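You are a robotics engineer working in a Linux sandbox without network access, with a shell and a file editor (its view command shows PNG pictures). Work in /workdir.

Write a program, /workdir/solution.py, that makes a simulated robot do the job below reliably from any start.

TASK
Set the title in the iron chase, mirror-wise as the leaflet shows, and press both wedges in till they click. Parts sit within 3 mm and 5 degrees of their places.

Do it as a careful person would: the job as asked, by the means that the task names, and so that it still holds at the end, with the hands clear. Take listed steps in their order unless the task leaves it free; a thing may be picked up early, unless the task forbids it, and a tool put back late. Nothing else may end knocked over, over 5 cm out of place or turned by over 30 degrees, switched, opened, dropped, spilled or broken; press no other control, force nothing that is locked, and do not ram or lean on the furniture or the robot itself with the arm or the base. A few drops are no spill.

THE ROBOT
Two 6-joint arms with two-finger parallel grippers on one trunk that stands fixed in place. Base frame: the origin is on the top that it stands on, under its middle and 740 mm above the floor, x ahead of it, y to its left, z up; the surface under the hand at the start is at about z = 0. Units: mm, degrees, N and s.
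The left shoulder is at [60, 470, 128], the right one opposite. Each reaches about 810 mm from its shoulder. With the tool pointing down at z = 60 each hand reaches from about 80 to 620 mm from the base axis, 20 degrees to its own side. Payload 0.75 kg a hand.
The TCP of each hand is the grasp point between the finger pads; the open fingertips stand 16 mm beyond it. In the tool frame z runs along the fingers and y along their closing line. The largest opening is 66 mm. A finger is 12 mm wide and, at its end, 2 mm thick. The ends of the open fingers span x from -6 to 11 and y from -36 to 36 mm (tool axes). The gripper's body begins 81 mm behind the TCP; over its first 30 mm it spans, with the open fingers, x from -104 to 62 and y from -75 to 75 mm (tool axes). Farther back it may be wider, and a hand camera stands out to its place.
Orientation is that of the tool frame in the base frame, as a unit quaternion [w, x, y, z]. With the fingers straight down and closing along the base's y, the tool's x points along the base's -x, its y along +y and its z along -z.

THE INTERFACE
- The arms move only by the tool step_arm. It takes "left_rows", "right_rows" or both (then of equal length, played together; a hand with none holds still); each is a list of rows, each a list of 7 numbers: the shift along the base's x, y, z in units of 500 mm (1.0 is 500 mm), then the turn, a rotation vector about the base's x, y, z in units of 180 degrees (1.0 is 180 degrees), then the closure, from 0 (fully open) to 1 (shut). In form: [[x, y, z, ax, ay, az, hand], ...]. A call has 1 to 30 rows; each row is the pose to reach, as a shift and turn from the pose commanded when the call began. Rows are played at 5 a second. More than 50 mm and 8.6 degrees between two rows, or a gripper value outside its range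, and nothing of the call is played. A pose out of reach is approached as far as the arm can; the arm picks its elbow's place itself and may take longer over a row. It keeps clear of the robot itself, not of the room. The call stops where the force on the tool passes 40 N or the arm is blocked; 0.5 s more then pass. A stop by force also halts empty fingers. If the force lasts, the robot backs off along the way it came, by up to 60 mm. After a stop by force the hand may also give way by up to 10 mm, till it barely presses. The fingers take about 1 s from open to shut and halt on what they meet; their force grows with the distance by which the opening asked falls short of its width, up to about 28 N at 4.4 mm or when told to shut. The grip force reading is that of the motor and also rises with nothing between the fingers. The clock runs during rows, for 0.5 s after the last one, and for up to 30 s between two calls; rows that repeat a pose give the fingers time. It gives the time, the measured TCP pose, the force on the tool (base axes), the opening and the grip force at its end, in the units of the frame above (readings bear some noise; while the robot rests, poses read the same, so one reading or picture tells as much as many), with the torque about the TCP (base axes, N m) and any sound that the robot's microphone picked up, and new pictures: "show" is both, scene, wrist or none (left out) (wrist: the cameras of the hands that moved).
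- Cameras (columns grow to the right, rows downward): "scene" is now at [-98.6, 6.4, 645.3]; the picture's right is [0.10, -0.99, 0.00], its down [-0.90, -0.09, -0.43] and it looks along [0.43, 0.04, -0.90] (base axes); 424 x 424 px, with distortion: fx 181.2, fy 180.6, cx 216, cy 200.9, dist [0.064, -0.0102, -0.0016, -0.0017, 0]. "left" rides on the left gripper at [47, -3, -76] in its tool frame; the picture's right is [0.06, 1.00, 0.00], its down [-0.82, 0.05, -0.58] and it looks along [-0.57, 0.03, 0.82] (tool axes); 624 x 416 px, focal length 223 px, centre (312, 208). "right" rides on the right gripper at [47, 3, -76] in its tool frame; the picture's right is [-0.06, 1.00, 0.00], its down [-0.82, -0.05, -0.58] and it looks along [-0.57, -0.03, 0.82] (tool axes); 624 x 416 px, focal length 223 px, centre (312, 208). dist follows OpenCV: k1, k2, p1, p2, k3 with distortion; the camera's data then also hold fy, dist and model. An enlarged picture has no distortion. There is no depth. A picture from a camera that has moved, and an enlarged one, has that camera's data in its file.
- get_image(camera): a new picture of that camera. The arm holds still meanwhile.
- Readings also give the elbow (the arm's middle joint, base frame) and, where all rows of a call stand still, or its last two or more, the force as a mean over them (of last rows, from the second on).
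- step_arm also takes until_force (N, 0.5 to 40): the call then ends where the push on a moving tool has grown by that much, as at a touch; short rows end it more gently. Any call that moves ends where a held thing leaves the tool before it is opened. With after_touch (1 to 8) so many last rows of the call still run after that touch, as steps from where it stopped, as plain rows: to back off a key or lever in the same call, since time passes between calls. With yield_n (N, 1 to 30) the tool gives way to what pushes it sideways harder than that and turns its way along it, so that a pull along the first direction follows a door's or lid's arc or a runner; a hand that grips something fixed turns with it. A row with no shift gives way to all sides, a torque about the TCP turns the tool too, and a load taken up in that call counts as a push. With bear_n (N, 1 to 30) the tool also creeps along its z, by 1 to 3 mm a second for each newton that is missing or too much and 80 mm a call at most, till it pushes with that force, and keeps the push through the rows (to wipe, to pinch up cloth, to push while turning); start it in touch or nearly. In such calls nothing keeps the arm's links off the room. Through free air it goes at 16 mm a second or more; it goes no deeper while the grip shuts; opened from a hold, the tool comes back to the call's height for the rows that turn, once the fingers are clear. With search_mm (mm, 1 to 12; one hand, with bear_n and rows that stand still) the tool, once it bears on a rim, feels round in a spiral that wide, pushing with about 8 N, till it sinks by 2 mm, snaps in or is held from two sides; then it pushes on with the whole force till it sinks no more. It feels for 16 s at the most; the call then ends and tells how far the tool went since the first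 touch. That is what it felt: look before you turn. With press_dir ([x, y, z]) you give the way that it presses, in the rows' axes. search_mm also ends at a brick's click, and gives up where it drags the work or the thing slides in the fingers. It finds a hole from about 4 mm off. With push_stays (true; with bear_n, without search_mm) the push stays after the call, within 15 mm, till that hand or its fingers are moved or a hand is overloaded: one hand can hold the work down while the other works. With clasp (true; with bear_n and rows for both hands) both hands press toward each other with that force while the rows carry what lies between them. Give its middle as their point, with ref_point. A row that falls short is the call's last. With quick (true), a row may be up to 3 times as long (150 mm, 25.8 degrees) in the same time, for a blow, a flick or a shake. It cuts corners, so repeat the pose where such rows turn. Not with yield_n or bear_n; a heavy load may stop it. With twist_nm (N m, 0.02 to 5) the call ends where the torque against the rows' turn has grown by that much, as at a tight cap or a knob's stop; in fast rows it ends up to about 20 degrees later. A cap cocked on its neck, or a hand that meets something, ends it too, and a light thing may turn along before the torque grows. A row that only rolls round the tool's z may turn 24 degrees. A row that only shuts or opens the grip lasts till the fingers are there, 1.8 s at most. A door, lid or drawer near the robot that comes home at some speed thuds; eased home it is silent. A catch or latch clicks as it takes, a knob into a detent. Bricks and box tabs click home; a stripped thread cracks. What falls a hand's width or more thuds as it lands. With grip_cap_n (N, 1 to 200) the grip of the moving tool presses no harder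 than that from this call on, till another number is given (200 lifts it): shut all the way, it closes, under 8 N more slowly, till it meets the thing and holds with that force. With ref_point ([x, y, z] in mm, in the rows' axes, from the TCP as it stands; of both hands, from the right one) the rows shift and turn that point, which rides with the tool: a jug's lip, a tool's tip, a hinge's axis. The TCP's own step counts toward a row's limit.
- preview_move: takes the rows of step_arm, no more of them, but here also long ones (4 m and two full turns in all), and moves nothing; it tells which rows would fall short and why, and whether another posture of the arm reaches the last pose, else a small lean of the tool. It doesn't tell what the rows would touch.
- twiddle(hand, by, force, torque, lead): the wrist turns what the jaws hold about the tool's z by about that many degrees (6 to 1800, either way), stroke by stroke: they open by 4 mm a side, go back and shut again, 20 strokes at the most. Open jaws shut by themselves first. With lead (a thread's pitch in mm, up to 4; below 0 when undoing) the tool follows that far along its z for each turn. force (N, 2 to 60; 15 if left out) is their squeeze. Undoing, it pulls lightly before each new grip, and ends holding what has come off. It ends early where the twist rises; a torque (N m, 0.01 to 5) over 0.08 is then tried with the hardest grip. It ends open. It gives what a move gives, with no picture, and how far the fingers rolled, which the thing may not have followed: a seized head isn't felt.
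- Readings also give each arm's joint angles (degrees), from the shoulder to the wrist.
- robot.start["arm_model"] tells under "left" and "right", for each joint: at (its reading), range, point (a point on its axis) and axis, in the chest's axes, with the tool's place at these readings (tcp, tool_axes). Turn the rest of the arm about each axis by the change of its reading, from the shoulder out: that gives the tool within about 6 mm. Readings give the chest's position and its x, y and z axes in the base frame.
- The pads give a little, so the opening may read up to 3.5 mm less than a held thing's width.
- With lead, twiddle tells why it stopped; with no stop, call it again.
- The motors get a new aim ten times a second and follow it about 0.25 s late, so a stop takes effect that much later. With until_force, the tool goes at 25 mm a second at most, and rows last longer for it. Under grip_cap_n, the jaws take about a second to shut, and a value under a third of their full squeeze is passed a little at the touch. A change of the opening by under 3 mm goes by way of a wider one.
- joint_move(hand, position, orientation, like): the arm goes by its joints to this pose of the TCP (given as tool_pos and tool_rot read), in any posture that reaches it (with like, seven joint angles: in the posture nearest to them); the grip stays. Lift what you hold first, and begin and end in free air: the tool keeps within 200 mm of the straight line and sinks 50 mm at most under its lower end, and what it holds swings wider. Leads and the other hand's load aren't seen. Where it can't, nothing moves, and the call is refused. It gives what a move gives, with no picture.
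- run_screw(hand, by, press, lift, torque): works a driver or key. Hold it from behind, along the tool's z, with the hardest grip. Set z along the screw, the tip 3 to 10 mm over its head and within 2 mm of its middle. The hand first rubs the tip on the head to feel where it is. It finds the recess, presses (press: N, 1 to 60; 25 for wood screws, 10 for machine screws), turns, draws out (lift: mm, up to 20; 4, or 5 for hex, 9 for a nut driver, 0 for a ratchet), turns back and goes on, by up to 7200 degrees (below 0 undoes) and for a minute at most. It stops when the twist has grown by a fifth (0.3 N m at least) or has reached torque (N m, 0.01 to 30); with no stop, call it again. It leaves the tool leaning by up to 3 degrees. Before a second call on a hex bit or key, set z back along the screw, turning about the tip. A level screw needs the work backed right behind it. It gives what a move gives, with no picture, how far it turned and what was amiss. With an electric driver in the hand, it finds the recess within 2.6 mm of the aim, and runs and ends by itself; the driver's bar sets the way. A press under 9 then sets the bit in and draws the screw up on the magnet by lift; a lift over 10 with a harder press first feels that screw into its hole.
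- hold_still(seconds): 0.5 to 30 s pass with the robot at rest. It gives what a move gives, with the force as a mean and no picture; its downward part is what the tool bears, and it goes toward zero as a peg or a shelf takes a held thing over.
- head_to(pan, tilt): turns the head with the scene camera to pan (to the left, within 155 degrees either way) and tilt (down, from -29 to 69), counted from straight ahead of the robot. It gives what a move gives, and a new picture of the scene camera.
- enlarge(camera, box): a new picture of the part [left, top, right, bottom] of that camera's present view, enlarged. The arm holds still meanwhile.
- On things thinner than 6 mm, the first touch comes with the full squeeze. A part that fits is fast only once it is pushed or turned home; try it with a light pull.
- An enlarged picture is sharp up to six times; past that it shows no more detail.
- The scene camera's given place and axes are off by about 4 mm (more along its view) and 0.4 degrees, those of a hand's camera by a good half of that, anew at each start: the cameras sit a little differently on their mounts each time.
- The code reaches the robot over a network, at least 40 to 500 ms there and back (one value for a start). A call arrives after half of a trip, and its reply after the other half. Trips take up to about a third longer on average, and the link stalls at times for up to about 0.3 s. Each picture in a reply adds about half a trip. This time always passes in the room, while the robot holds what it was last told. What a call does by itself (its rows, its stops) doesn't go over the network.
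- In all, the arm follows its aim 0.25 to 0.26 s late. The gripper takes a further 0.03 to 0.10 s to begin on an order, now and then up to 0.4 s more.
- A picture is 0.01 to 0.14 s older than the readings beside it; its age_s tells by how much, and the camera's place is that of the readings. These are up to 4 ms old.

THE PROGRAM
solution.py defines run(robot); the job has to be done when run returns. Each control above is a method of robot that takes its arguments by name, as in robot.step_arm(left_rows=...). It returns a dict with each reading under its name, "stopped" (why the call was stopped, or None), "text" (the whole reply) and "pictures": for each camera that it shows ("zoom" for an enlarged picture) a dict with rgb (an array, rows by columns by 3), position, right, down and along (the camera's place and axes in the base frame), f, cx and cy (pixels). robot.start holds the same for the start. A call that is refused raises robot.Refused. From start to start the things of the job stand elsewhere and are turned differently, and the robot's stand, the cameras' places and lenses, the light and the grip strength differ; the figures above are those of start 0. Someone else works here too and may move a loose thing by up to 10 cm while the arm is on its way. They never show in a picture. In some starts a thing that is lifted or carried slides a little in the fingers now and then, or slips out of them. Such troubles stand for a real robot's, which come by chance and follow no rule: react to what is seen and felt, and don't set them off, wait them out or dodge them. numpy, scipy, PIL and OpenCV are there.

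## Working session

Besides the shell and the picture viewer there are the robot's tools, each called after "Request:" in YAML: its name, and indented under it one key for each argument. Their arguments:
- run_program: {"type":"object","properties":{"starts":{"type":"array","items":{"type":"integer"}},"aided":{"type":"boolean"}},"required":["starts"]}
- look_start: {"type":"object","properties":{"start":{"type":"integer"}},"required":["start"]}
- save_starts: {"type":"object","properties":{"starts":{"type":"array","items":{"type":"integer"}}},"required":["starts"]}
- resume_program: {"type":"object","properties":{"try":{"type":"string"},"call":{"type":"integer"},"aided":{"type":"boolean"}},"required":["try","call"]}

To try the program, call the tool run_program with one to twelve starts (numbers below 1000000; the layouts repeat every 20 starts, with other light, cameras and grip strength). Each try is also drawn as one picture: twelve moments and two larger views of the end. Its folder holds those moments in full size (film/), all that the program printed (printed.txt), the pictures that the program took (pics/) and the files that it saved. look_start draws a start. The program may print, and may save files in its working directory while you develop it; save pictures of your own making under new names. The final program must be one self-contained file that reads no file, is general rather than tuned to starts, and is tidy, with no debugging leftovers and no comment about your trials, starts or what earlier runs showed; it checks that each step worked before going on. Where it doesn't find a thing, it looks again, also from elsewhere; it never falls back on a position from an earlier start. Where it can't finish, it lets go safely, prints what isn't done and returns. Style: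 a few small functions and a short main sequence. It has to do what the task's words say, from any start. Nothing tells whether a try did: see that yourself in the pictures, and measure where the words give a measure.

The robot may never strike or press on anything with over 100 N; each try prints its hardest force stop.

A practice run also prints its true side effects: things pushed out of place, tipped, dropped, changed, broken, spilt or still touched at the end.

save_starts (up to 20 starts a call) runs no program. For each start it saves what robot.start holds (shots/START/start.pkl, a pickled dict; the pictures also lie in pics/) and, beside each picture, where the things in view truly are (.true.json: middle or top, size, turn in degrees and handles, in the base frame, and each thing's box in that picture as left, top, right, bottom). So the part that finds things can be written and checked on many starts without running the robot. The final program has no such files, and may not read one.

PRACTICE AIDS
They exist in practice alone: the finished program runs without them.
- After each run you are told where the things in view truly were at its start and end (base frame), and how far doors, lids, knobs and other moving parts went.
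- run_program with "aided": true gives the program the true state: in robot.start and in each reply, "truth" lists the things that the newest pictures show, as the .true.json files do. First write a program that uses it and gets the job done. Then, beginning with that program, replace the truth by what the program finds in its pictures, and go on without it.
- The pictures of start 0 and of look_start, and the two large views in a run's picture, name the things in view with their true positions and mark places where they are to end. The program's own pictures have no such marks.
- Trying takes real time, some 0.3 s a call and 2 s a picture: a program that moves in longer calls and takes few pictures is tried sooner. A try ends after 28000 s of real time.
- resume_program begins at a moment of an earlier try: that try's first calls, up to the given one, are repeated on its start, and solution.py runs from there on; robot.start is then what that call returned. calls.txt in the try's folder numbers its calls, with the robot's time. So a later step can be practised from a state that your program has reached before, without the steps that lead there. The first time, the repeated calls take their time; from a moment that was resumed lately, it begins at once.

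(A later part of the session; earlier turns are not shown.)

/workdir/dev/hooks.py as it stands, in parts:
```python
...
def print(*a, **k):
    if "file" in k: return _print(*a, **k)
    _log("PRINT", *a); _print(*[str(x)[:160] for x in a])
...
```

View /workdir/pics/m.png

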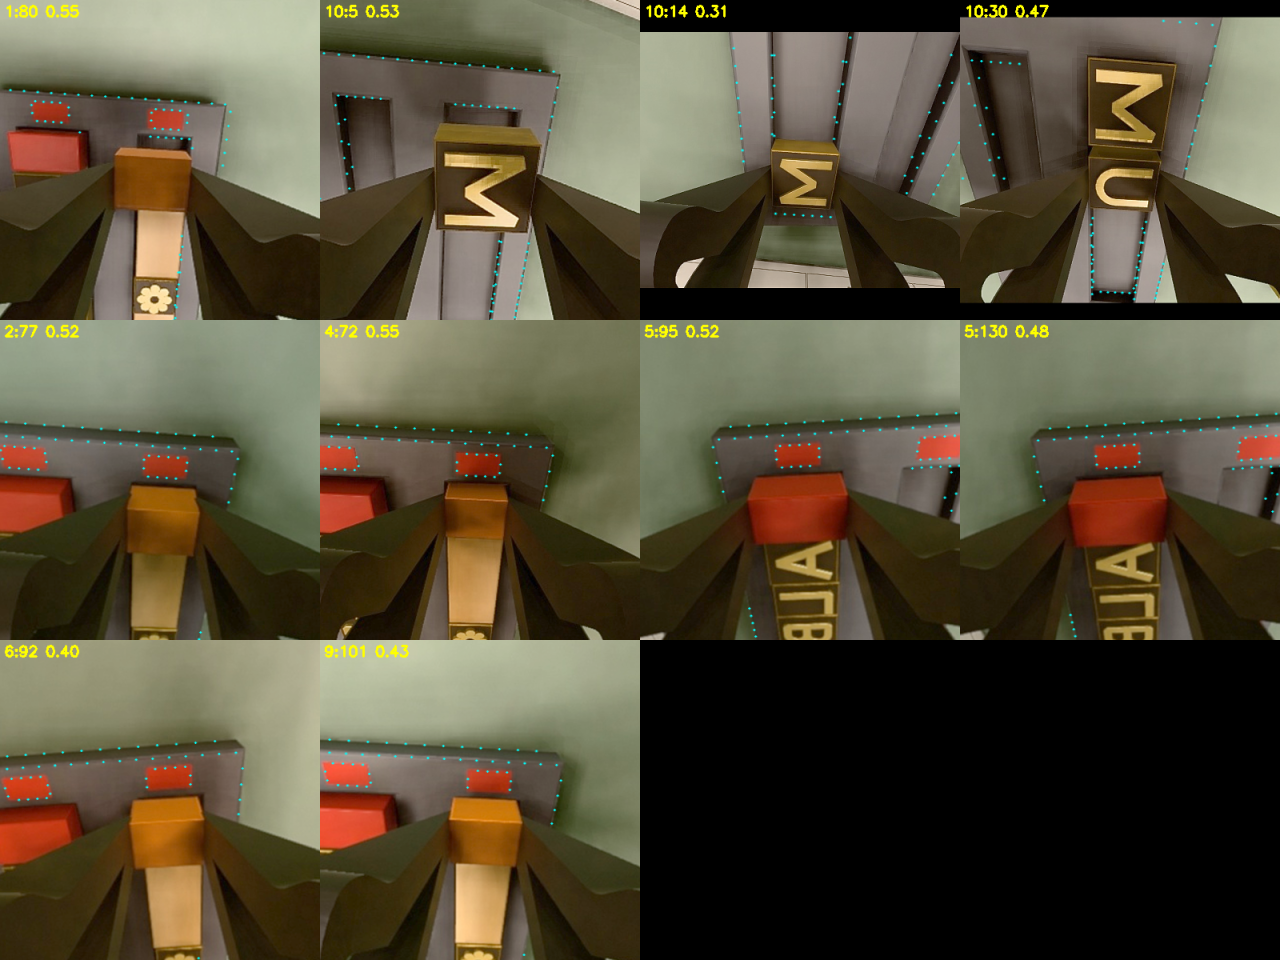

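```bash
cd /workdir && f() { grep -v -E "preview|fit " runs/$1/log.txt | sed -E 's/ +/ /g; s/trim \[[^]]*\]//; s/array//g; s/call [0-9]+ cpu [0-9.]+//; s/ w [0-9.]+$//'; }; f 023_start5 | grep -A34 -m1 "CHOOSE.*red" | tail -26 | cut -c1-130; echo; grep -c snap runs/023_start5/log.txt; f 023_start10 | grep -B14 -A2 -m1 "INSERT.*XXX\|snap" | cut -c1-130
```

```text
 341.3 move right n 2 to [331.6 -71.7 67.3] miss [-0.8 0.1 -0.1 -0.1 0. -0.2] 
 342.8 move right n 3 to [331.6 -71.8 49.3] miss [ 0.4 0.4 -0.1 -0. -0.1 -0.2] 
 342.8 SEE_CHASE  est [67.5 24.2 33. ] yaw 179.9 true [67. 25. 32.] yaw 0.0
 344.3 move right n 1 to [331.5 -67.9 49.4] miss [ 0.8 -0. -0.4 0. 0.2 -0. ] 
 346.3 move right n 5 to [331.5 -68. 31.4] miss [-0.1 0.5 4.9 0.1 -0.1 0.1] touch 
 346.3 SEE_CHASE  est [63.1 24.2 20.8] yaw -179.9 true [63. 25. 20.] yaw 0.0
 348.4 move right n 4 to [331.4 -68.1 26.4] miss [ 0.2 0.8 9.8 0.2 -0.3 -0.1] touch 
 350.3 move right n 5 to [331.4 -68.1 22.4] miss [ 0.2 1. 13.7 0.4 -0.5 0. ] touch 
 352.5 move right n 6 to [331.4 -68.1 18.4] miss [ 0.1 0.9 17.6 0.7 -0.8 0. ] touch 
 355.2 move right n 8 to [331.4 -68.1 14.4] miss [ 0.1 0.9 21.6 1. -0.9 0. ] touch 
 356.9 move right n 3 to [331.4 -70. 49.4] miss [-2.3 1.2 1. 0. 0.1 0.3] 
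 357.9 move right n 1 to [331.4 -68.4 49.4] miss [-0.3 -0.1 1.7 0.2 -0.4 0.3] 
 359.1 move right n 1 to [331.4 -68.4 49.4] miss [-0. 0.6 0.9 -0.2 -0.2 0.3] 
 361.0 move right n 5 to [331.4 -68.5 30.4] miss [-0. 1.4 5.6 0.1 -0.2 -0.1] touch 
 361.0 SEE_CHASE  est [62.8 24. 20.8] yaw 179.9 true [62. 25. 20.] yaw 0.0
 363.1 move right n 4 to [331.4 -68.1 26.4] miss [-0. 1.1 9.8 0.2 -0.3 -0. ] touch 
 365.1 move right n 5 to [331.4 -68.1 22.4] miss [ 0.1 1.2 13.7 0.5 -0.5 -0.1] touch 
 367.2 move right n 6 to [331.4 -68.1 18.4] miss [ 0. 1.3 17.6 0.9 -0.6 -0.1] touch 
 369.9 move right n 8 to [331.4 -68.1 14.4] miss [ 0.2 1.3 21.9 1. -0.8 -0.3] touch 
 372.5 move right n 8 to [331.4 -70. 79.4] miss [-1.8 2. -1.9 0.3 -0.1 0.2] 
 374.1 move right n 2 to [331.4 -68. 79.4] miss [ 0. 0.9 -0.3 0. -0.1 -0.1] 
 374.1 SEE_CHASE  est [63.6 24. 64.5] yaw 179.9 true [62. 25. 62.] yaw 0.0
 375.9 move right n 2 to [332. -69.6 67.1] miss [-1.6 1.6 2. 0.1 -0. 0.3] 
 377.7 move right n 4 to [332. -69.7 49.1] miss [ 0.5 0.5 0.1 -0. -0.1 0.1] 
 377.7 SEE_CHASE  est [67.6 24.5 33.6] yaw -180.0 true [66. 25. 32.] yaw 0.0
 379.1 move right n 1 to [331.9 -66.6 49.1] miss [ 0.3 -1.3 0.2 0.1 0.2 -0.2] 

5
 478.4 move right n 3 to [ 121. -221.6 27.4] miss [ 0.2 -0.9 -1.9 -0.3 0.1 0. ] 
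 479.8 move right n 1 to [ 120.6 -221.4 27.3] miss [ 0.9 2.2 3.5 0.8 0.1 -0.5] 
 480.9 move right n 1 to [ 120.6 -221.4 27.3] miss [ 0.7 -0.4 -1.3 -0.1 -0.3 -0.1] 
 484.3 move right n 5 to [ 120.6 -221.4 72.3] miss [-0.3 1.2 2.3 0.5 0.1 0.3] 
 484.3 PICK  ('held', ([-1.8, 0.1, -1.4, -0. , -2.8, 0. ]), 'err', ([-1.6, -0.4, 0.6, 0.7, 2.7, 1.7]))
 491.7 move right n 25 to [271.9 -0.5 79. ] miss [-0.4 0.7 0.9 -0. -0.2 0.2] 
 491.7 SEE_CHASE  est [-36.7 17.1 65.6] yaw 0.7 true [-37.9 17.5 65. ] yaw -180.0
 495.5 move right n 11 to [168.2 -14.9 67.7] miss [ 0.5 -0.5 -1. 0.1 0. -0.1] 
 497.0 move right n 3 to [168.2 -14.9 49.7] miss [ 0.4 -0.2 -0.8 -0.1 0.1 -0.1] 
 497.0 SEE_CHASE  est [67.4 26.4 33.1] yaw -0.4 true [66.3 26. 32. ] yaw 179.0
 498.5 move right n 1 to [172. -14.3 49.6] miss [-0.2 0.2 0. 0.1 -0.1 0.2] 
 500.4 move right n 5 to [172. -14.3 31.6] miss [-0.8 -0.1 4.8 -0. 0. -0. ] touch 
 500.4 SEE_CHASE  est [64.1 24. 20.7] yaw 0.0 true [62.9 23.5 20. ] yaw -180.0
 502.4 move right n 4 to [171.8 -14.2 26.7] miss [-0.2 -0. 9.7 0.4 0. -0.1] touch 
 504.4 REPLY step_arm None {'heard': 'snap'}
 504.4 move right n 5 to [171.8 -14.2 22.7] miss [-0.2 0.5 13.3 0.6 -0.1 -0.2] touch 
 505.7 move right n 2 to [171.8 -14.2 29.7] miss [ 0.1 1. 6.5 0.2 -0.1 -0.2] touch 
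```

```bash
cd /workdir && python3 - <<'EOF'
import glob,re
for f in sorted(glob.glob('runs/02[23]*/log.txt')):
    L=[l for l in open(f) if not re.search('preview|fit ',l)];o=[]
    inw=False
    for i,l in enumerate(L):
        if 'CHOOSE' in l: inw='wedge' in l and 'direct' in l; o.append('\n   '+re.search(r"\('(.*?)'margin",l)[1].replace("'",'')) if inw else 0
        if not inw: 
            if 'heard' in l: o.append('['+re.search(r"'heard': '(.*?)'",l)[1]+']')
            continue
        if 'heard' in l: o.append(re.search(r"'heard': '(.*?)'",l)[1].upper())
        elif 'touch' in l: o.append('%.0f'%float(re.search(r'miss \[(.*?)\]',l)[1].split()[2]))
        elif 'SEE_CHASE' in l and 'true' in l:
            t=re.search(r'true \[(.*?)\]',l)[1].split()
            if float(t[2])<27: o.append('(%.0f,%.0f)'%(float(t[0]),float(t[2])))
        elif 'PRINT' in l or 'INSERT' in l: o.append('|')
    print(f[5:-8],' '.join(o))
EOF
```

```text
022_start0 
   red wedge, left, 0, 0,  SNAP 4 (64,19) | 
   orange wedge, left, 180, -24,  | 
   orange wedge, left, 0, 24,  SNAP 6 (64,19) | |
022_start1 
023_start1 
   red wedge, right, 180, 0,  5 (63,20) 10 13 17 21 POP 6 (64,19) 9 SNAP 13 POP 6 SNAP 17 POP 6 SNAP 21 6 | 
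   orange wedge, left, 180, 12,  | 4 
   orange wedge, right, 180, 0,  SNAP 3 (64,19) | | |
023_start10 
   red wedge, right, 0, 0,  | 
   red wedge, right, 0, 0,  5 (63,20) 10 SNAP 13 6 POP | 
   orange wedge, left, 180, 0,  SNAP 2 (64,19) | | | | | |
023_start2 
   red wedge, right, 0, 0,  SNAP 4 (63,19) | 
   orange wedge, left, 180, 0,  | 4 
   orange wedge, left, 0, 0,  SNAP 3 (63,19) | | |
023_start3 
   red wedge, right, 0, -12,  | 5 
   red wedge, left, 0, 0,  SNAP 5 (63,19) | 
   orange wedge, left, 0, 0,  SNAP 4 (63,19) | | |
023_start4 
   red wedge, right, 0, 0,  SNAP 3 (64,19) | 
   orange wedge, left, 0, 0,  SNAP 6 | POP 3 
   orange wedge, left, 180, 0,  | 
   orange wedge, right, 0, 0,  SNAP 6 (63,19) | | |
023_start5 
   red wedge, right, 0, 0,  5 (63,20) 10 14 18 22 6 (62,20) 10 14 18 22 7 (63,20) 10 14 18 22 8 (63,19) 10 14 18 22 10 (63,19) 10 14 18 22 10 (63,19) 10 14 18 22 | 7 
   red wedge, right, 180, 0,  6 (63,20) 10 SNAP 14 POP 7 SNAP 18 POP 7 SNAP 22 POP 7 6 (63,20) 10 14 18 22 8 (62,20) 11 SNAP 14 POP 8 SNAP 18 POP 8 22 8 (63,20) 11 15 19 22 9 (63,19) 10 14 18 22 10 (63,19) 10 14 18 22 | 2 
   red wedge, right, 0, 0,  | 3 
   red wedge, right, 180, 0,  6 (63,20) 11 15 19 22 7 (63,20) 11 15 19 22 8 (63,20) 11 15 18 22 9 (63,20) 11 15 19 23 10 (63,20) 11 15 19 23 11 (63,20) 11 15 19 23 | 2 
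   red wedge, right, 0, 0,  | 5 
   red wedge, right, 180, 0,  | 6 | |
023_start6 
   red wedge, left, 180, -12,  | 
   red wedge, left, 0, -12,  | 6 
   red wedge, right, 0, 0,  | 
   red wedge, right, 180, 0,  SNAP 5 (63,19) | 
   orange wedge, right, 180, 0,  | 
   orange wedge, right, 0, 0,  | 5 
   orange wedge, left, 0, 0,  SNAP 6 (64,19) | | |
023_start7 
   red wedge, left, 0, -12,  | 
   red wedge, left, 180, 12,  SNAP 4 (64,19) | 
   orange wedge, left, 180, 0,  | 
   orange wedge, left, 0, 0,  SNAP 3 (64,19) | | |
023_start8 
   red wedge, left, 180, 0,  SNAP 3 (64,19) | 
   orange wedge, left, 0, 0,  SNAP 5 (63,19) | | |
023_start9 
   red wedge, right, 0, 0,  SNAP 3 (64,19) | 
   orange wedge, left, 180, 0,  | 4 | |
```

```bash
cd /workdir && for r in runs/023_start*; do echo -n "${r:14}: "; grep -E "CHOOSE|PICK" $r/log.txt | grep -A1 "CHOOSE.*wedge" | grep PICK | sed -E "s/.*'held', array\(\[([^]]*)\].*/\1/" | awk -F, '{printf "(z%.1f p%.1f) ",$3,$5}'; echo; done; grep -v -E "preview" runs/023_start8/log.txt | sed -E 's/ +/ /g; s/trim \[[^]]*\]//; s/array//g; s/call [0-9]+ cpu [0-9.]+//; s/ w [0-9.]+$//' | grep -A26 -m1 "CHOOSE.*spacer" | grep -v move | cut -c1-150
```

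```text
1: (z-0.9 p-2.3) (z-1.0 p0.2) (z4.8 p-0.6) 
10: (z-1.4 p-2.8) (z1.8 p-0.6) 
2: (z0.9 p-0.9) (z2.3 p-1.7) (z4.5 p-0.3) 
3: (z-0.6 p-1.6) (z2.3 p-1.2) 
4: (z-0.1 p-1.3) (z-0.6 p-2.3) (z0.0 p-1.8) 
5: (z-1.1 p-1.6) (z-2.0 p-1.7) (z4.3 p-1.1) (z-2.4 p-2.1) (z0.2 p-2.1) 
6: (z-0.9 p-2.1) (z5.6 p-0.2) (z-1.3 p-1.5) 
7: (z-0.1 p-0.2) (z1.7 p-0.7) 
8: (z0.7 p-2.8) (z-0.3 p-2.4) 
9: (z-0.8 p-1.8) (z0.9 p0.8) (z5.6 p-0.7) 
 274.4 CHOOSE  ('spacer', 'left', 180, 0, 'margin', 8, ([376., 119.]), 'direct')
 280.8 fit 47 spacer sup 1.00 doubt [0.1 0.1 0.5] chg [-2.5 7.9 -0.6 1. 0.4 -2.3]
 284.4 fit 48 spacer sup 1.00 doubt [0.1 0.1 0.3] chg [ 0.5 0.1 -0.5 0. -0.1 -0.1]
 289.7 fit 49 spacer held sup 0.60 doubt [0.1 0.1 0.4] chg [ 0. 0.1 -0.2 -0.6 0.7 -0.2]
 289.7 fit 50 spacer held sup 0.59 doubt [0.1 0.1 0.4] chg [-0.1 0.1 -1.1 -0.7 0.6 -0.1]
 289.7 fit 51 spacer held sup 0.60 doubt [0.1 0.1 0.4] chg [ 0. 0.1 -0.2 -0.6 0.7 -0.2]
 289.7 PICK  ('held', ([ 1.3, -0.1, -0.3, -0.1, -0.8, 0.2]), 'err', ([ 0.8, 1.1, -1.3, -2.1, 1.3, 3.5]))
 294.4 fit 52 spacer held sup 0.94 doubt [0.1 0.1 0.3] chg [ 0.3 0. 0.2 0.4 0.1 -0.1]
 294.4 fit 53 chase sup 0.95 doubt [0.1 0.2 0.2] chg [-0.4 -4.5 2.1 -0.4 -0.1 0.7]
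 294.4 SEE_CHASE  est [ 43.7 -32.1 62.2] yaw -1.0 true [ 43.1 -31.3 61. ] yaw 179.0
 299.7 fit 54 chase sup 0.90 doubt [2.2 0.1 0.2] chg [-0.1 -1. -0.4 -0.2 0. 0.2]
 299.7 SEE_CHASE  est [-41.2 -28. 32.7] yaw -0.3 true [-43.2 -27.3 33. ] yaw 180.0
 304.5 fit 55 chase sup 0.62 doubt [0.6 0.1 0.2] chg [-0.4 0.8 -0.1 0.1 0.1 -0.1]
 304.5 SEE_CHASE  est [-46. -28.2 22.1] yaw 0.1 true [-47.3 -27.7 23. ] yaw 180.0
 307.9 INSERT  ('off slot', ([-0.2, 0. , 4.1, 0. , -0. , 0.1]), 'err', ([ 0.8, 1.1, -1.1, -2.3, 1.6, 3.2]))
```

```bash
cd /workdir && cat > dev/st.py <<'EOF'
"""st.py glob: insertion statistics"""
import glob,re,sys,numpy as np
from collections import defaultdict
np.set_printoptions(precision=1,suppress=True,linewidth=200)
A=defaultdict(list);E=defaultdict(list);odd=[]
for f in sorted(f for g in sys.argv[1:] for f in glob.glob(f'runs/{g}/log.txt')):
    last=None
    for l in open(f):
        if 'CHOOSE' in l: kind=re.search(r"\('(.*?)'",l)[1];kind='type' if 'letter' in kind or 'ros' in kind else kind.split()[-1];n=0;tl=[];pre=None
        elif 'touch' in l and 'move' in l: last='touch'
        elif 'SEE_CHASE' in l and 'est' in l:
            e=np.array(re.search(r'est \[(.*?)\]',l)[1].split(),float);t=re.search(r'true \[(.*?)\]',l);t=np.array(t[1].split(),float) if t else e*np.nan
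            z0={'type':18,'spacer':18,'wedge':19}[kind]
            if last=='touch': n+=1;tl.append('%.0f/%.0f'%(e[2]-z0,t[2]-z0));A[kind].append((e[2]-z0,t[2]-z0,n));E[kind,'down'].append(e-t)
            elif e[2]<40: E[kind,'near'].append(e-t)
            else: E[kind,'hover'].append(e-t)
            last=None
        elif 'INSERT' in l and n>1: odd.append(f[5:-8].replace('_start','-')+' '+kind+' '+' '.join(tl))
for k,a in A.items():
    a=np.array(a);s=np.abs(a[:,1])<1.7;print(k,len(a),'seated',s.sum(),'est height when seated',np.percentile(a[s,0],[0,10,50,90,100]),'not seated',a[~s,0])
for k,a in sorted(E.items()): a=np.array(a);a=a[np.abs(a).max(1)<15];print(*k,len(a),'mean',a.mean(0),'sd',a.std(0),'max',np.abs(a).max(0))
print(*odd,sep='; ')
EOF
python3 dev/st.py '022*' '023*'
```

```text
type 77 seated 63 est height when seated [0.2 0.6 1.4 2.9 5.7] not seated [48.1 48.6 14.5 40.7 45.3  3.   7.4  8.6  2.9 45.6  2.2 44.4 44.9 45.6]
wedge 55 seated 38 est height when seated [-1.   0.2  2.1  2.9  3.4] not seated [46.9 48.7 46.8 46.1 45.5 45.8 45.4 47.7 44.8 48.9 46.7 46.4 45.8 47.  47.5 49.  49.1]
spacer 24 seated 18 est height when seated [0.1 0.7 1.1 2.3 5.2] not seated [44.9 43.6  7.2  4.1  5.4 45.8]
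spacer down 24 mean [ 0.5 -0.3  1.1] sd [0.8 0.5 1.2] max [2.4 1.3 5.2]
spacer hover 17 mean [ 0.3 -0.5  1.4] sd [0.7 0.7 0.6] max [1.3 1.6 2.6]
spacer near 20 mean [ 0.5 -0.3  1.1] sd [0.8 0.6 0.9] max [2.  1.4 4.1]
type down 77 mean [ 0.1 -0.2  1.1] sd [1.2 0.6 1.3] max [6.4 2.5 6.1]
type hover 61 mean [ 0.4 -0.3  1.4] sd [0.7 0.7 1.1] max [2.4 2.4 6.2]
type near 69 mean [ 0.2 -0.2  1.2] sd [1.2 0.6 1.1] max [6.2 2.5 5.2]
wedge down 55 mean [ 0.9 -0.2  1.5] sd [0.8 0.5 1.1] max [2.2 1.7 3.4]
wedge hover 17 mean [ 0.3 -0.3  0.6] sd [1.  0.8 1.5] max [2.5 2.2 3.4]
wedge near 29 mean [ 0.7 -0.1  1.4] sd [1.1 0.5 1.2] max [2.9 1.4 3.9]
022-0 type 48/48 1/0; 023-1 wedge 2/1 1/0; 023-1 spacer 45/43 2/1; 023-1 wedge 47/47 0/0; 023-10 type 41/40 0/0; 023-10 type 45/42 3/0; 023-10 spacer 44/43 1/0; 023-2 spacer 7/4 5/0; 023-2 wedge 49/49 0/0; 023-3 wedge 47/44 2/0; 023-4 wedge 46/43 3/0; 023-5 type 7/8 9/8 2/2; 023-6 type 46/42 3/0; 023-6 wedge 48/45 3/0; 023-6 wedge 49/46 3/0; 023-7 type 44/42 3/2; 023-8 type 45/42 2/0; 023-9 type 46/44 1/0; 023-9 spacer 46/44 2/0
```

```bash
cd /workdir; ls; cat src/p1*.py src/p2*.py
```

```text
__pycache__
build.sh
dev
pics
runs
shots
solution.py
src
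start0
"""Set the title in the iron chase, mirror-wise, and press both wedges home.

The scene camera finds the parts, the chase and what stands in the way. Every grasp and every
insertion is then steered by the hand camera, which measures part and chase against the hand.
Poses are 4 x 4 matrices; units are mm, degrees, N.
"""
from collections import Counter, namedtuple
from functools import cache, partial
from itertools import product

import cv2
import numpy as np
from numpy.lib.stride_tricks import sliding_window_view
from scipy.ndimage import gaussian_filter1d, grey_opening, maximum_filter, minimum_filter
from scipy.spatial.transform import Rotation

# ---------------------------------------------------------------------------------------------
# The job. The chase's frame lies under its middle: x toward the red marks, y toward the wide
# channel. A part's frame is the middle of its body, with the chase's axes once it is set.

CHASE = np.array([176.0, 110.0, 18.0])
FLOOR, CHAMFER_FOOT, CHANNEL_END = 8.0, 16.2, 72.4
TITLE_ROW, ORNAMENT_ROW = 24.0, -28.25
CHANNELS = {TITLE_ROW: 15.7, ORNAMENT_ROW: 11.65}           # middle: half width
MARK_X = (76.2, 84.2)

Kind = namedtuple("Kind", "name size colour turns")         # turns: yaws that look alike
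M = Kind("letter M", (29, 30, 20), "yellow", (0,))
U = Kind("letter U", (25, 30, 20), "yellow", (0,))
B = Kind("letter B", (23, 30, 20), "yellow", (0,))
L = Kind("letter L", (21, 30, 20), "yellow", (0,))
A = Kind("letter A", (27, 30, 20), "yellow", (0,))
ROSETTE = Kind("rosette", (22, 22, 20), "yellow", (0, 90, 180, 270))
SPACER = Kind("spacer", (52, 22, 20), "wood", (0, 180))
RED = Kind("red wedge", (16, 30, 22), "red", (0, 180))
ORANGE = Kind("orange wedge", (16, 22, 22), "orange", (0, 180))
KINDS = (M, U, B, L, A, ROSETTE, SPACER, RED, ORANGE)
WEDGES, TAPER = (RED, ORANGE), 0.1                          # a wedge is that much shorter at its foot

Part = namedtuple("Part", "kind pose")
Step = namedtuple("Step", "kind x y")                       # in the leaflet's order
STEPS = (Step(M, -57.2, TITLE_ROW), Step(U, -30.2, TITLE_ROW), Step(B, -5.9, TITLE_ROW),
         Step(L, 16.4, TITLE_ROW), Step(A, 40.7, TITLE_ROW), Step(RED, 63.8, TITLE_ROW),
         Step(SPACER, -45.8, ORNAMENT_ROW), Step(ROSETTE, -8.7, ORNAMENT_ROW),
         Step(SPACER, 28.4, ORNAMENT_ROW), Step(ORANGE, 63.8, ORNAMENT_ROW))


def arc(x, y, rx, ry, first, last):
    return [(x + rx * np.cos(a), y + ry * np.sin(a)) for a in np.radians(np.linspace(first, last, 12))]


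STROKE, RELIEF = 3.7, 3.0                                   # a glyph's width and height
GLYPHS = {                                                  # strokes on a type's face, mirrored
    M: [[(-9.5, -10), (-9.5, 10), (0, -4), (9.5, 10), (9.5, -10)]],
    U: [[(-7.1, 10.3)] + arc(0, -3.5, 7.1, 7, 180, 360) + [(7.1, 10.3)]],
    B: [[(6, 0.7), (6, 10.3)] + arc(0, 5.5, 4.8, 4.8, 90, 270) + [(6, 0.7), (6, -10.3)]
        + arc(-0.5, -4.8, 5.6, 5.5, 270, 90)],
    L: [[(5, 10.3), (5, -10.4), (-5.5, -10.4)]],
    A: [[(-8.2, -10.3), (0, 10), (8.2, -10.3)], [(-5, -3.7), (5, -3.7)]],
    ROSETTE: [arc(0, 0, 4.5, 4.5, 0, 360)]
    + [[(5 * np.cos(a), 5 * np.sin(a)), (7.3 * np.cos(a), 7.3 * np.sin(a))] for a in np.arange(8) * np.pi / 4],
}


class Trouble(Exception):
    """A step did not work out; the job goes on from a fresh look."""


# ---------------------------------------------------------------------------------------------
# Poses

X, Y, Z = np.eye(3)
DOWN = np.diag([-1.0, 1, -1])                               # the fingers point down, closing along y
inv = np.linalg.inv


def unit(v):
    return v / np.maximum(np.linalg.norm(v, axis=-1, keepdims=True), 1e-9)


def pose(position=(0, 0, 0), rotation=np.eye(3)):
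    T = np.eye(4)
    T[:3, :3], T[:3, 3] = rotation, position
    return T


def turn(rotvec):
    return Rotation.from_rotvec(rotvec, degrees=True).as_matrix()


def rotvec_of(rotation):
    return Rotation.from_matrix(rotation[:3, :3]).as_rotvec(degrees=True)


def flat(x, y, z=0.0, yaw=0.0):
    return pose((x, y, z), turn(Z * yaw))


def yaw_of(T):
    return np.degrees(np.arctan2(T[1, 0] - T[0, 1], T[0, 0] + T[1, 1]))


def wrap(angle):
    return (angle + 180) % 360 - 180


def moved(T, points):
    return points @ T[:3, :3].T + T[:3, 3]


def shifted(T, shift):
    return pose(shift) @ T


def nudged(T, twist):
    """T, turned about its own origin by twist[3:] and shifted by twist[:3], in the outer axes."""
    return pose(T[:3, 3] + twist[:3], turn(twist[3:]) @ T[:3, :3])


def gap(T, goal):
    """The twist that takes T to goal."""
    return np.r_[goal[:3, 3] - T[:3, 3], rotvec_of(goal[:3, :3] @ T[:3, :3].T)]


def line(start, goal, shift=25.0, angle=5.5, spin=0.0):
    """Poses in even steps from start to goal, which spin by that much about z on the way."""
    twist = gap(nudged(start, np.r_[0, 0, 0, 0, 0, spin]), goal)
    count = int(max(np.linalg.norm(twist[:3]) / shift, np.linalg.norm(twist[3:] + Z * spin) / angle)) + 1
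    return [nudged(nudged(start, np.r_[0, 0, 0, 0, 0, share * spin]), share * twist)
            for share in np.arange(1, count + 1) / count]


def corners(size):
    return np.array([(x, y, z) for x in (-1, 1) for y in (-1, 1) for z in (-1, 1)]) * np.array(size) / 2


# ---------------------------------------------------------------------------------------------
# Pictures, and fitting a known shape to the edges in them

LIGHT, REDNESS, YELLOWNESS = np.eye(3)                      # the three tones of a pixel
WARMTH = REDNESS + 0.4 * YELLOWNESS
GREYNESS = 1.5 * (REDNESS - YELLOWNESS)


def tones(rgb):
    """Log brightness and log colour ratios, counted from those of the green mat."""
    rgb = rgb.astype(np.float32) + 10
    r, g, b = np.log(rgb).transpose(2, 0, 1)
    tone = np.dstack([np.log(rgb.mean(2)), r - g, g - b])
    lit = tone[::3, ::3].reshape(-1, 3)
    lit = lit[lit[:, 0] >= np.percentile(lit[:, 0], 90) - 0.9]
    mat = np.median(lit[lit[:, 1] <= np.percentile(lit[:, 1], 20)], 0)
    return tone - np.median(lit[np.abs(lit[:, 1] - mat[1]) <= 0.05], 0)


def camera_pose(picture):
    axes = np.column_stack([picture["right"], picture["down"], picture["along"]])
    return pose(picture["position"], Rotation.from_matrix(axes).as_matrix())


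def pixels(picture, camera, points):
    seen = moved(inv(camera), points)
    return seen[..., :2] / np.maximum(seen[..., 2:], 1) * picture["f"] + (picture["cx"], picture["cy"])


def finger_outlines(opening):
    """Each finger's outline as the hand's camera sees it, in the tool's frame: down its inner edge,
    across its tip, up its outer edge and round its carrier."""
    outline = np.array([(-12.5, 2.2, -24), (-1.2, -0.4, 15), (8.5, -0.4, 15), (8.5, 1.1, 15), (17.2, 15.8, -24),
                        (18, 120, -24), (-20, 120, -50), (-20, 3.9, -50)])
    return [(outline + Y * opening / 2) * (1, side, 1) for side in (-1, 1)]


class View:
    """A picture without distortion. tool and opening tell where a hand camera's fingers are."""

    def __init__(self, tone, lens, camera, tool=None, opening=0.0):
        self.tone, self.lens, self.camera, self.tool, self.opening = tone, lens, camera, tool, opening
        hidden = np.pad(np.zeros(np.subtract(tone.shape[:2], 2), np.uint8), 1, constant_values=1)
        if tool is not None:
            cv2.fillPoly(hidden, [np.int32(self.project(moved(tool, finger))) for finger in finger_outlines(opening)], 1)
        self.hidden = cv2.dilate(hidden, np.ones((7, 7))) > 0

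    @property
    def eye(self):
        return self.camera[:3, 3]

    def project(self, points):
        return pixels(self.lens, self.camera, points) - 0.5

    def at(self, uv):
        uv = uv.astype(np.float32)
        return cv2.remap(self.tone, uv[..., 0], uv[..., 1], cv2.INTER_LINEAR, borderMode=cv2.BORDER_REPLICATE)

    def plan(self, frame, xs, ys):
        """The tones on a grid in a frame's x-y plane; rows go with xs, columns with ys."""
        grid = np.stack(np.meshgrid(xs, ys, [0.0], indexing="ij"), -1)[:, :, 0]
        return self.at(self.project(moved(frame, grid)))

    def sees(self, points, boxes=()):
        """Which points lie in the picture, and behind neither a finger nor a (pose, size) box."""
        u, v = np.int32(self.project(points).clip(0, np.subtract(self.hidden.shape[::-1], 1))).T
        free = ~self.hidden[v, u]
        for T, size in boxes:
            eye = moved(inv(T), self.eye)
            ray = moved(inv(T), points) - eye + 1e-9
            planes = (np.array([-1, 1])[:, None, None] * (np.array(size) / 2 + (1, 1, RELIEF)) - eye) / ray
            enters, leaves = planes.min(0).max(1), planes.max(0).min(1)
            free &= (enters > leaves) | (enters > 1)
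        return free


def edge(a, b, high, tone, pitch):
    """Points from a to b on an edge where the tone rises in the direction high."""
    a, b = np.array(a, float), np.array(b, float)
    count = max(4, round(np.linalg.norm(b - a) / pitch))
    points = a + (b - a) * ((np.arange(count) + 1) / (count + 1))[:, None]
    return np.hstack([points, np.tile(np.r_[unit(b - a), high, tone], (count, 1))])


def sides(x, y, half_x, half_y):
    """A rectangle's sides as (one end, other end, outward direction)."""
    middle = np.array([x, y, 0.0])
    for out, far, along in ((X, half_x, Y * half_y), (Y, half_y, X * half_x)):
        for sign in (-1, 1):
            yield middle + sign * out * far - along, middle + sign * out * far + along, sign * out


def chase_edges(eye):
    """The chase's edges that show from eye: its outline, the dark channel walls, the red marks."""
    top, edges = Z * CHASE[2], []
    for a, b, out in sides(0, 0, *CHASE[:2] / 2):
        if (eye - a) @ out > 0.06 * eye[2]:
            inset = top - 0.3 * out - 0.3 * Z
            edges += [edge(a + inset, b + inset, -out, LIGHT + GREYNESS, 3), edge(a, b, 0 * out, LIGHT, 4)]
        else:
            inset = top - 0.1 * out - 0.4 * Z
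            edges.append(edge(a + inset, b + inset, -out, GREYNESS, 3))
    for row, half in CHANNELS.items():
        for a, b, out in sides(0, row, CHANNEL_END, half):
            slant, pitch = (a - eye) @ out / eye[2], 4 if out[1] else 2
            if slant > 0.08 or out[0] and slant > -0.6:
                edges.append(edge(a + Z * CHAMFER_FOOT, b + Z * CHAMFER_FOOT, out, LIGHT, pitch))
            if slant > 0.08:
                edges.append(edge(a + Z * FLOOR, b + Z * FLOOR, -out, LIGHT, 1.5 * pitch))
        for a, b, out in sides(np.mean(MARK_X), row, np.ptp(MARK_X) / 2, 8):
            edges.append(edge(a + top, b + top, -out, 0.5 * REDNESS, 2))
    return np.vstack(edges)


def part_edges(kind, eye):
    """A part's edges that show from eye: its outline and its creases. A type's face is dark."""
    half, edges = np.array(kind.size) / 2 - 0.1, []
    faces = [sign * axis for axis in (X, Y, Z) for sign in (-1, 1)]
    shows = [eye @ face > half @ np.abs(face) for face in faces]
    outline = 0.5 * REDNESS + 0.7 * YELLOWNESS if kind in GLYPHS else REDNESS + 0.2 * LIGHT
    for i, one in enumerate(faces):
        for j, other in enumerate(faces[:i]):
            middle, along = (one + other) * half, np.cross(one, other) * half
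            if not along.any() or not (shows[i] or shows[j]):
                continue
            if shows[i] != shows[j]:
                bright = kind is SPACER and one[2] > 0
                edges.append(edge(middle - along, middle + along, -middle, outline + 0.5 * bright * LIGHT, 1.2))
            elif kind not in GLYPHS:
                edges.append(edge(middle - along, middle + along, np.zeros(3), LIGHT, 1.2))
            elif one[2] > 0:
                rim = middle - 0.5 * other + 0.2 * Z
                edges.append(edge(rim - along, rim + along, other, LIGHT + 0.5 * YELLOWNESS, 1.2))
    edges = np.vstack(edges)
    if kind in WEDGES:
        edges[:, 0] *= 1 - TAPER * (0.5 - edges[:, 2] / kind.size[2])
    return edges


def finger_edges(opening, eye):
    """The edges of the dark fingers near their tips."""
    return np.vstack([edge(finger[k], finger[k + 1], high * np.sign(finger[0, 1]) * Y + (k == 3) * X, LIGHT, 1)
                      for finger in finger_outlines(opening) for k, high in ((0, -1), (1, -1), (3, 1))])


def edge_profiles(view, edges, T, freedom, boxes):
    """For the visible edge points: how each moves across its edge (pixels per unit of freedom),
    the offsets (pixels) searched across it, how strong a fitting edge is at each offset, and
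    along which axis its edge runs (-1 for a crease, which may be too faint to see)."""
    edges = edges(moved(inv(T), view.eye))
    edges = edges[view.sees(moved(T, edges[:, :3]), boxes)]
    if len(edges) < 15:
        return None
    points = moved(T, edges[:, :3])
    uv = view.project(points)
    along = unit(view.project(points + 0.1 * edges[:, 3:6] @ T[:3, :3].T) - uv)
    across = along[:, ::-1] * (1, -1)
    rise = np.sign(((view.project(points + 0.01 * edges[:, 6:9] @ T[:3, :3].T) - uv) * across).sum(1))
    motions = freedom[:, None, :3] + np.cross(np.radians(freedom[:, None, 3:]), points - T[:3, 3])
    slope = ((view.project(points + 0.01 * motions) - uv) * across).sum(2).T / 0.01
    reach = np.clip(3.5 * np.linalg.norm(slope, axis=1).max(), 8, 80) // 1
    offsets = np.arange(-reach, reach + 0.1, 0.5)
    line = uv[:, None] + across[:, None] * offsets[:, None]
    tone = sum(view.at(line + k * along[:, None]) for k in (-2, -1, 0, 1, 2)) / 5
    step = 6 * gaussian_filter1d(np.einsum("nsc,nc->ns", tone, edges[:, 9:]), 1.6, order=1, mode="nearest")
    strength = np.where(rise[:, None] == 0, np.abs(step), step * rise[:, None])
    return slope, offsets, strength, np.where(rise == 0, -1, np.abs(edges[:, 3:6]).argmax(1))


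def edge_peaks(offsets, strength):
    """Where the profiles peak (between samples too), and how much each peak counts."""
    before, after = np.roll(strength, 1, 1), np.roll(strength, -1, 1)
    peak = (strength > before) & (strength >= after) & (strength > 0.04)
    peak[:, [0, -1]] = False
    where = offsets + 0.25 * (after - before) / np.maximum(2 * strength - before - after, 1e-6) * peak
    rival = maximum_filter(strength, (1, 13))
    return where, peak * np.tanh(strength / 0.2) * (strength / np.maximum(rival, 1e-6)) ** 2


def best_guess(slope, offsets, worth):
    """The setting of the freedoms that lays most points on edges, by narrowing random trials."""
    rng = np.random.default_rng(0)
    count, n = 1200, slope.shape[1]
    trials = 1.3 * rng.standard_normal((3 * count, n))
    for _ in range(6):
        shifts = trials @ slope.T
        blur = np.clip(0.22 * np.median(shifts.std(0)), 0.7, 6)
        near = np.tanh(gaussian_filter1d(worth, 2 * blur, mode="constant") * 5 * blur)
        index = np.rint(2 * (shifts - offsets[0])).astype(int).clip(0, len(offsets) - 1)
        score = near[np.arange(len(slope)), index].mean(1) - 0.004 * (trials ** 2).sum(1)
        best = trials[np.argsort(-score)[:40]]
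        spread = 0.6 * (best - best.mean(0)).T @ rng.standard_normal((40, count)) / np.sqrt(40)
        trials = best[rng.integers(40, size=count)] + spread.T
    return best[0]


Fit = namedtuple("Fit", "pose used support doubt")


def fit_edges(view, edges, start, freedom, boxes=()):
    """Fit a shape's pose. freedom lists the twists (one standard deviation each) by which it may
    differ from start. Gives the pose, how much of each freedom it took, the share of the visible
    edge points that lie on an edge (the lesser of lengthwise and crosswise), and the doubt (mm)
    left in its position."""
    n = len(freedom)
    used, room = np.zeros(n), np.eye(n)
    for stage in range(4):
        profiles = edge_profiles(view, edges, nudged(start, used @ freedom), room @ freedom, boxes)
        if profiles is None:
            return Fit(start, 0 * used, 0.0, np.full(3, 99.0))
        slope, offsets, strength, axis = profiles
        where, worth = edge_peaks(offsets, strength)
        change = best_guess(slope, offsets, worth) if stage < 2 else np.zeros(n)
        rows = np.arange(len(slope))
        for width in ((3, 2, 1.5), (2, 1.5, 1), (1.5, 1, 1), (1, 0.8, 0.8))[stage]:
            miss = where - (slope @ change)[:, None]
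            weight = worth / (1 + (miss / width) ** 2) ** 2
            pick = weight.argmax(1)
            miss, weight = miss[rows, pick], weight[rows, pick]
            normal = slope.T @ (slope * weight[:, None]) / (2 * width) ** 2 + room @ room.T
            pull = slope.T @ (weight * miss) / (2 * width) ** 2 - room @ (used + change @ room)
            change = change + np.linalg.solve(normal, pull)
        used = used + change @ room
        spread = room.T @ inv(normal) @ room
        room = np.linalg.cholesky(inv(inv(25 * spread + 0.01 * np.eye(n)) + 4 * np.eye(n))).T
    T = nudged(start, used @ freedom)
    own = freedom[:, :3] @ T[:3, :3]
    on_edge = (np.abs(miss) < 2) & (worth[rows, pick] > 0.25)
    support = min((on_edge[axis == k].sum() + 2) / (np.sum(axis == k) + 2) for k in (0, 1))
    return Fit(T, used, support, np.sqrt(np.diag(own.T @ spread @ own)))
```

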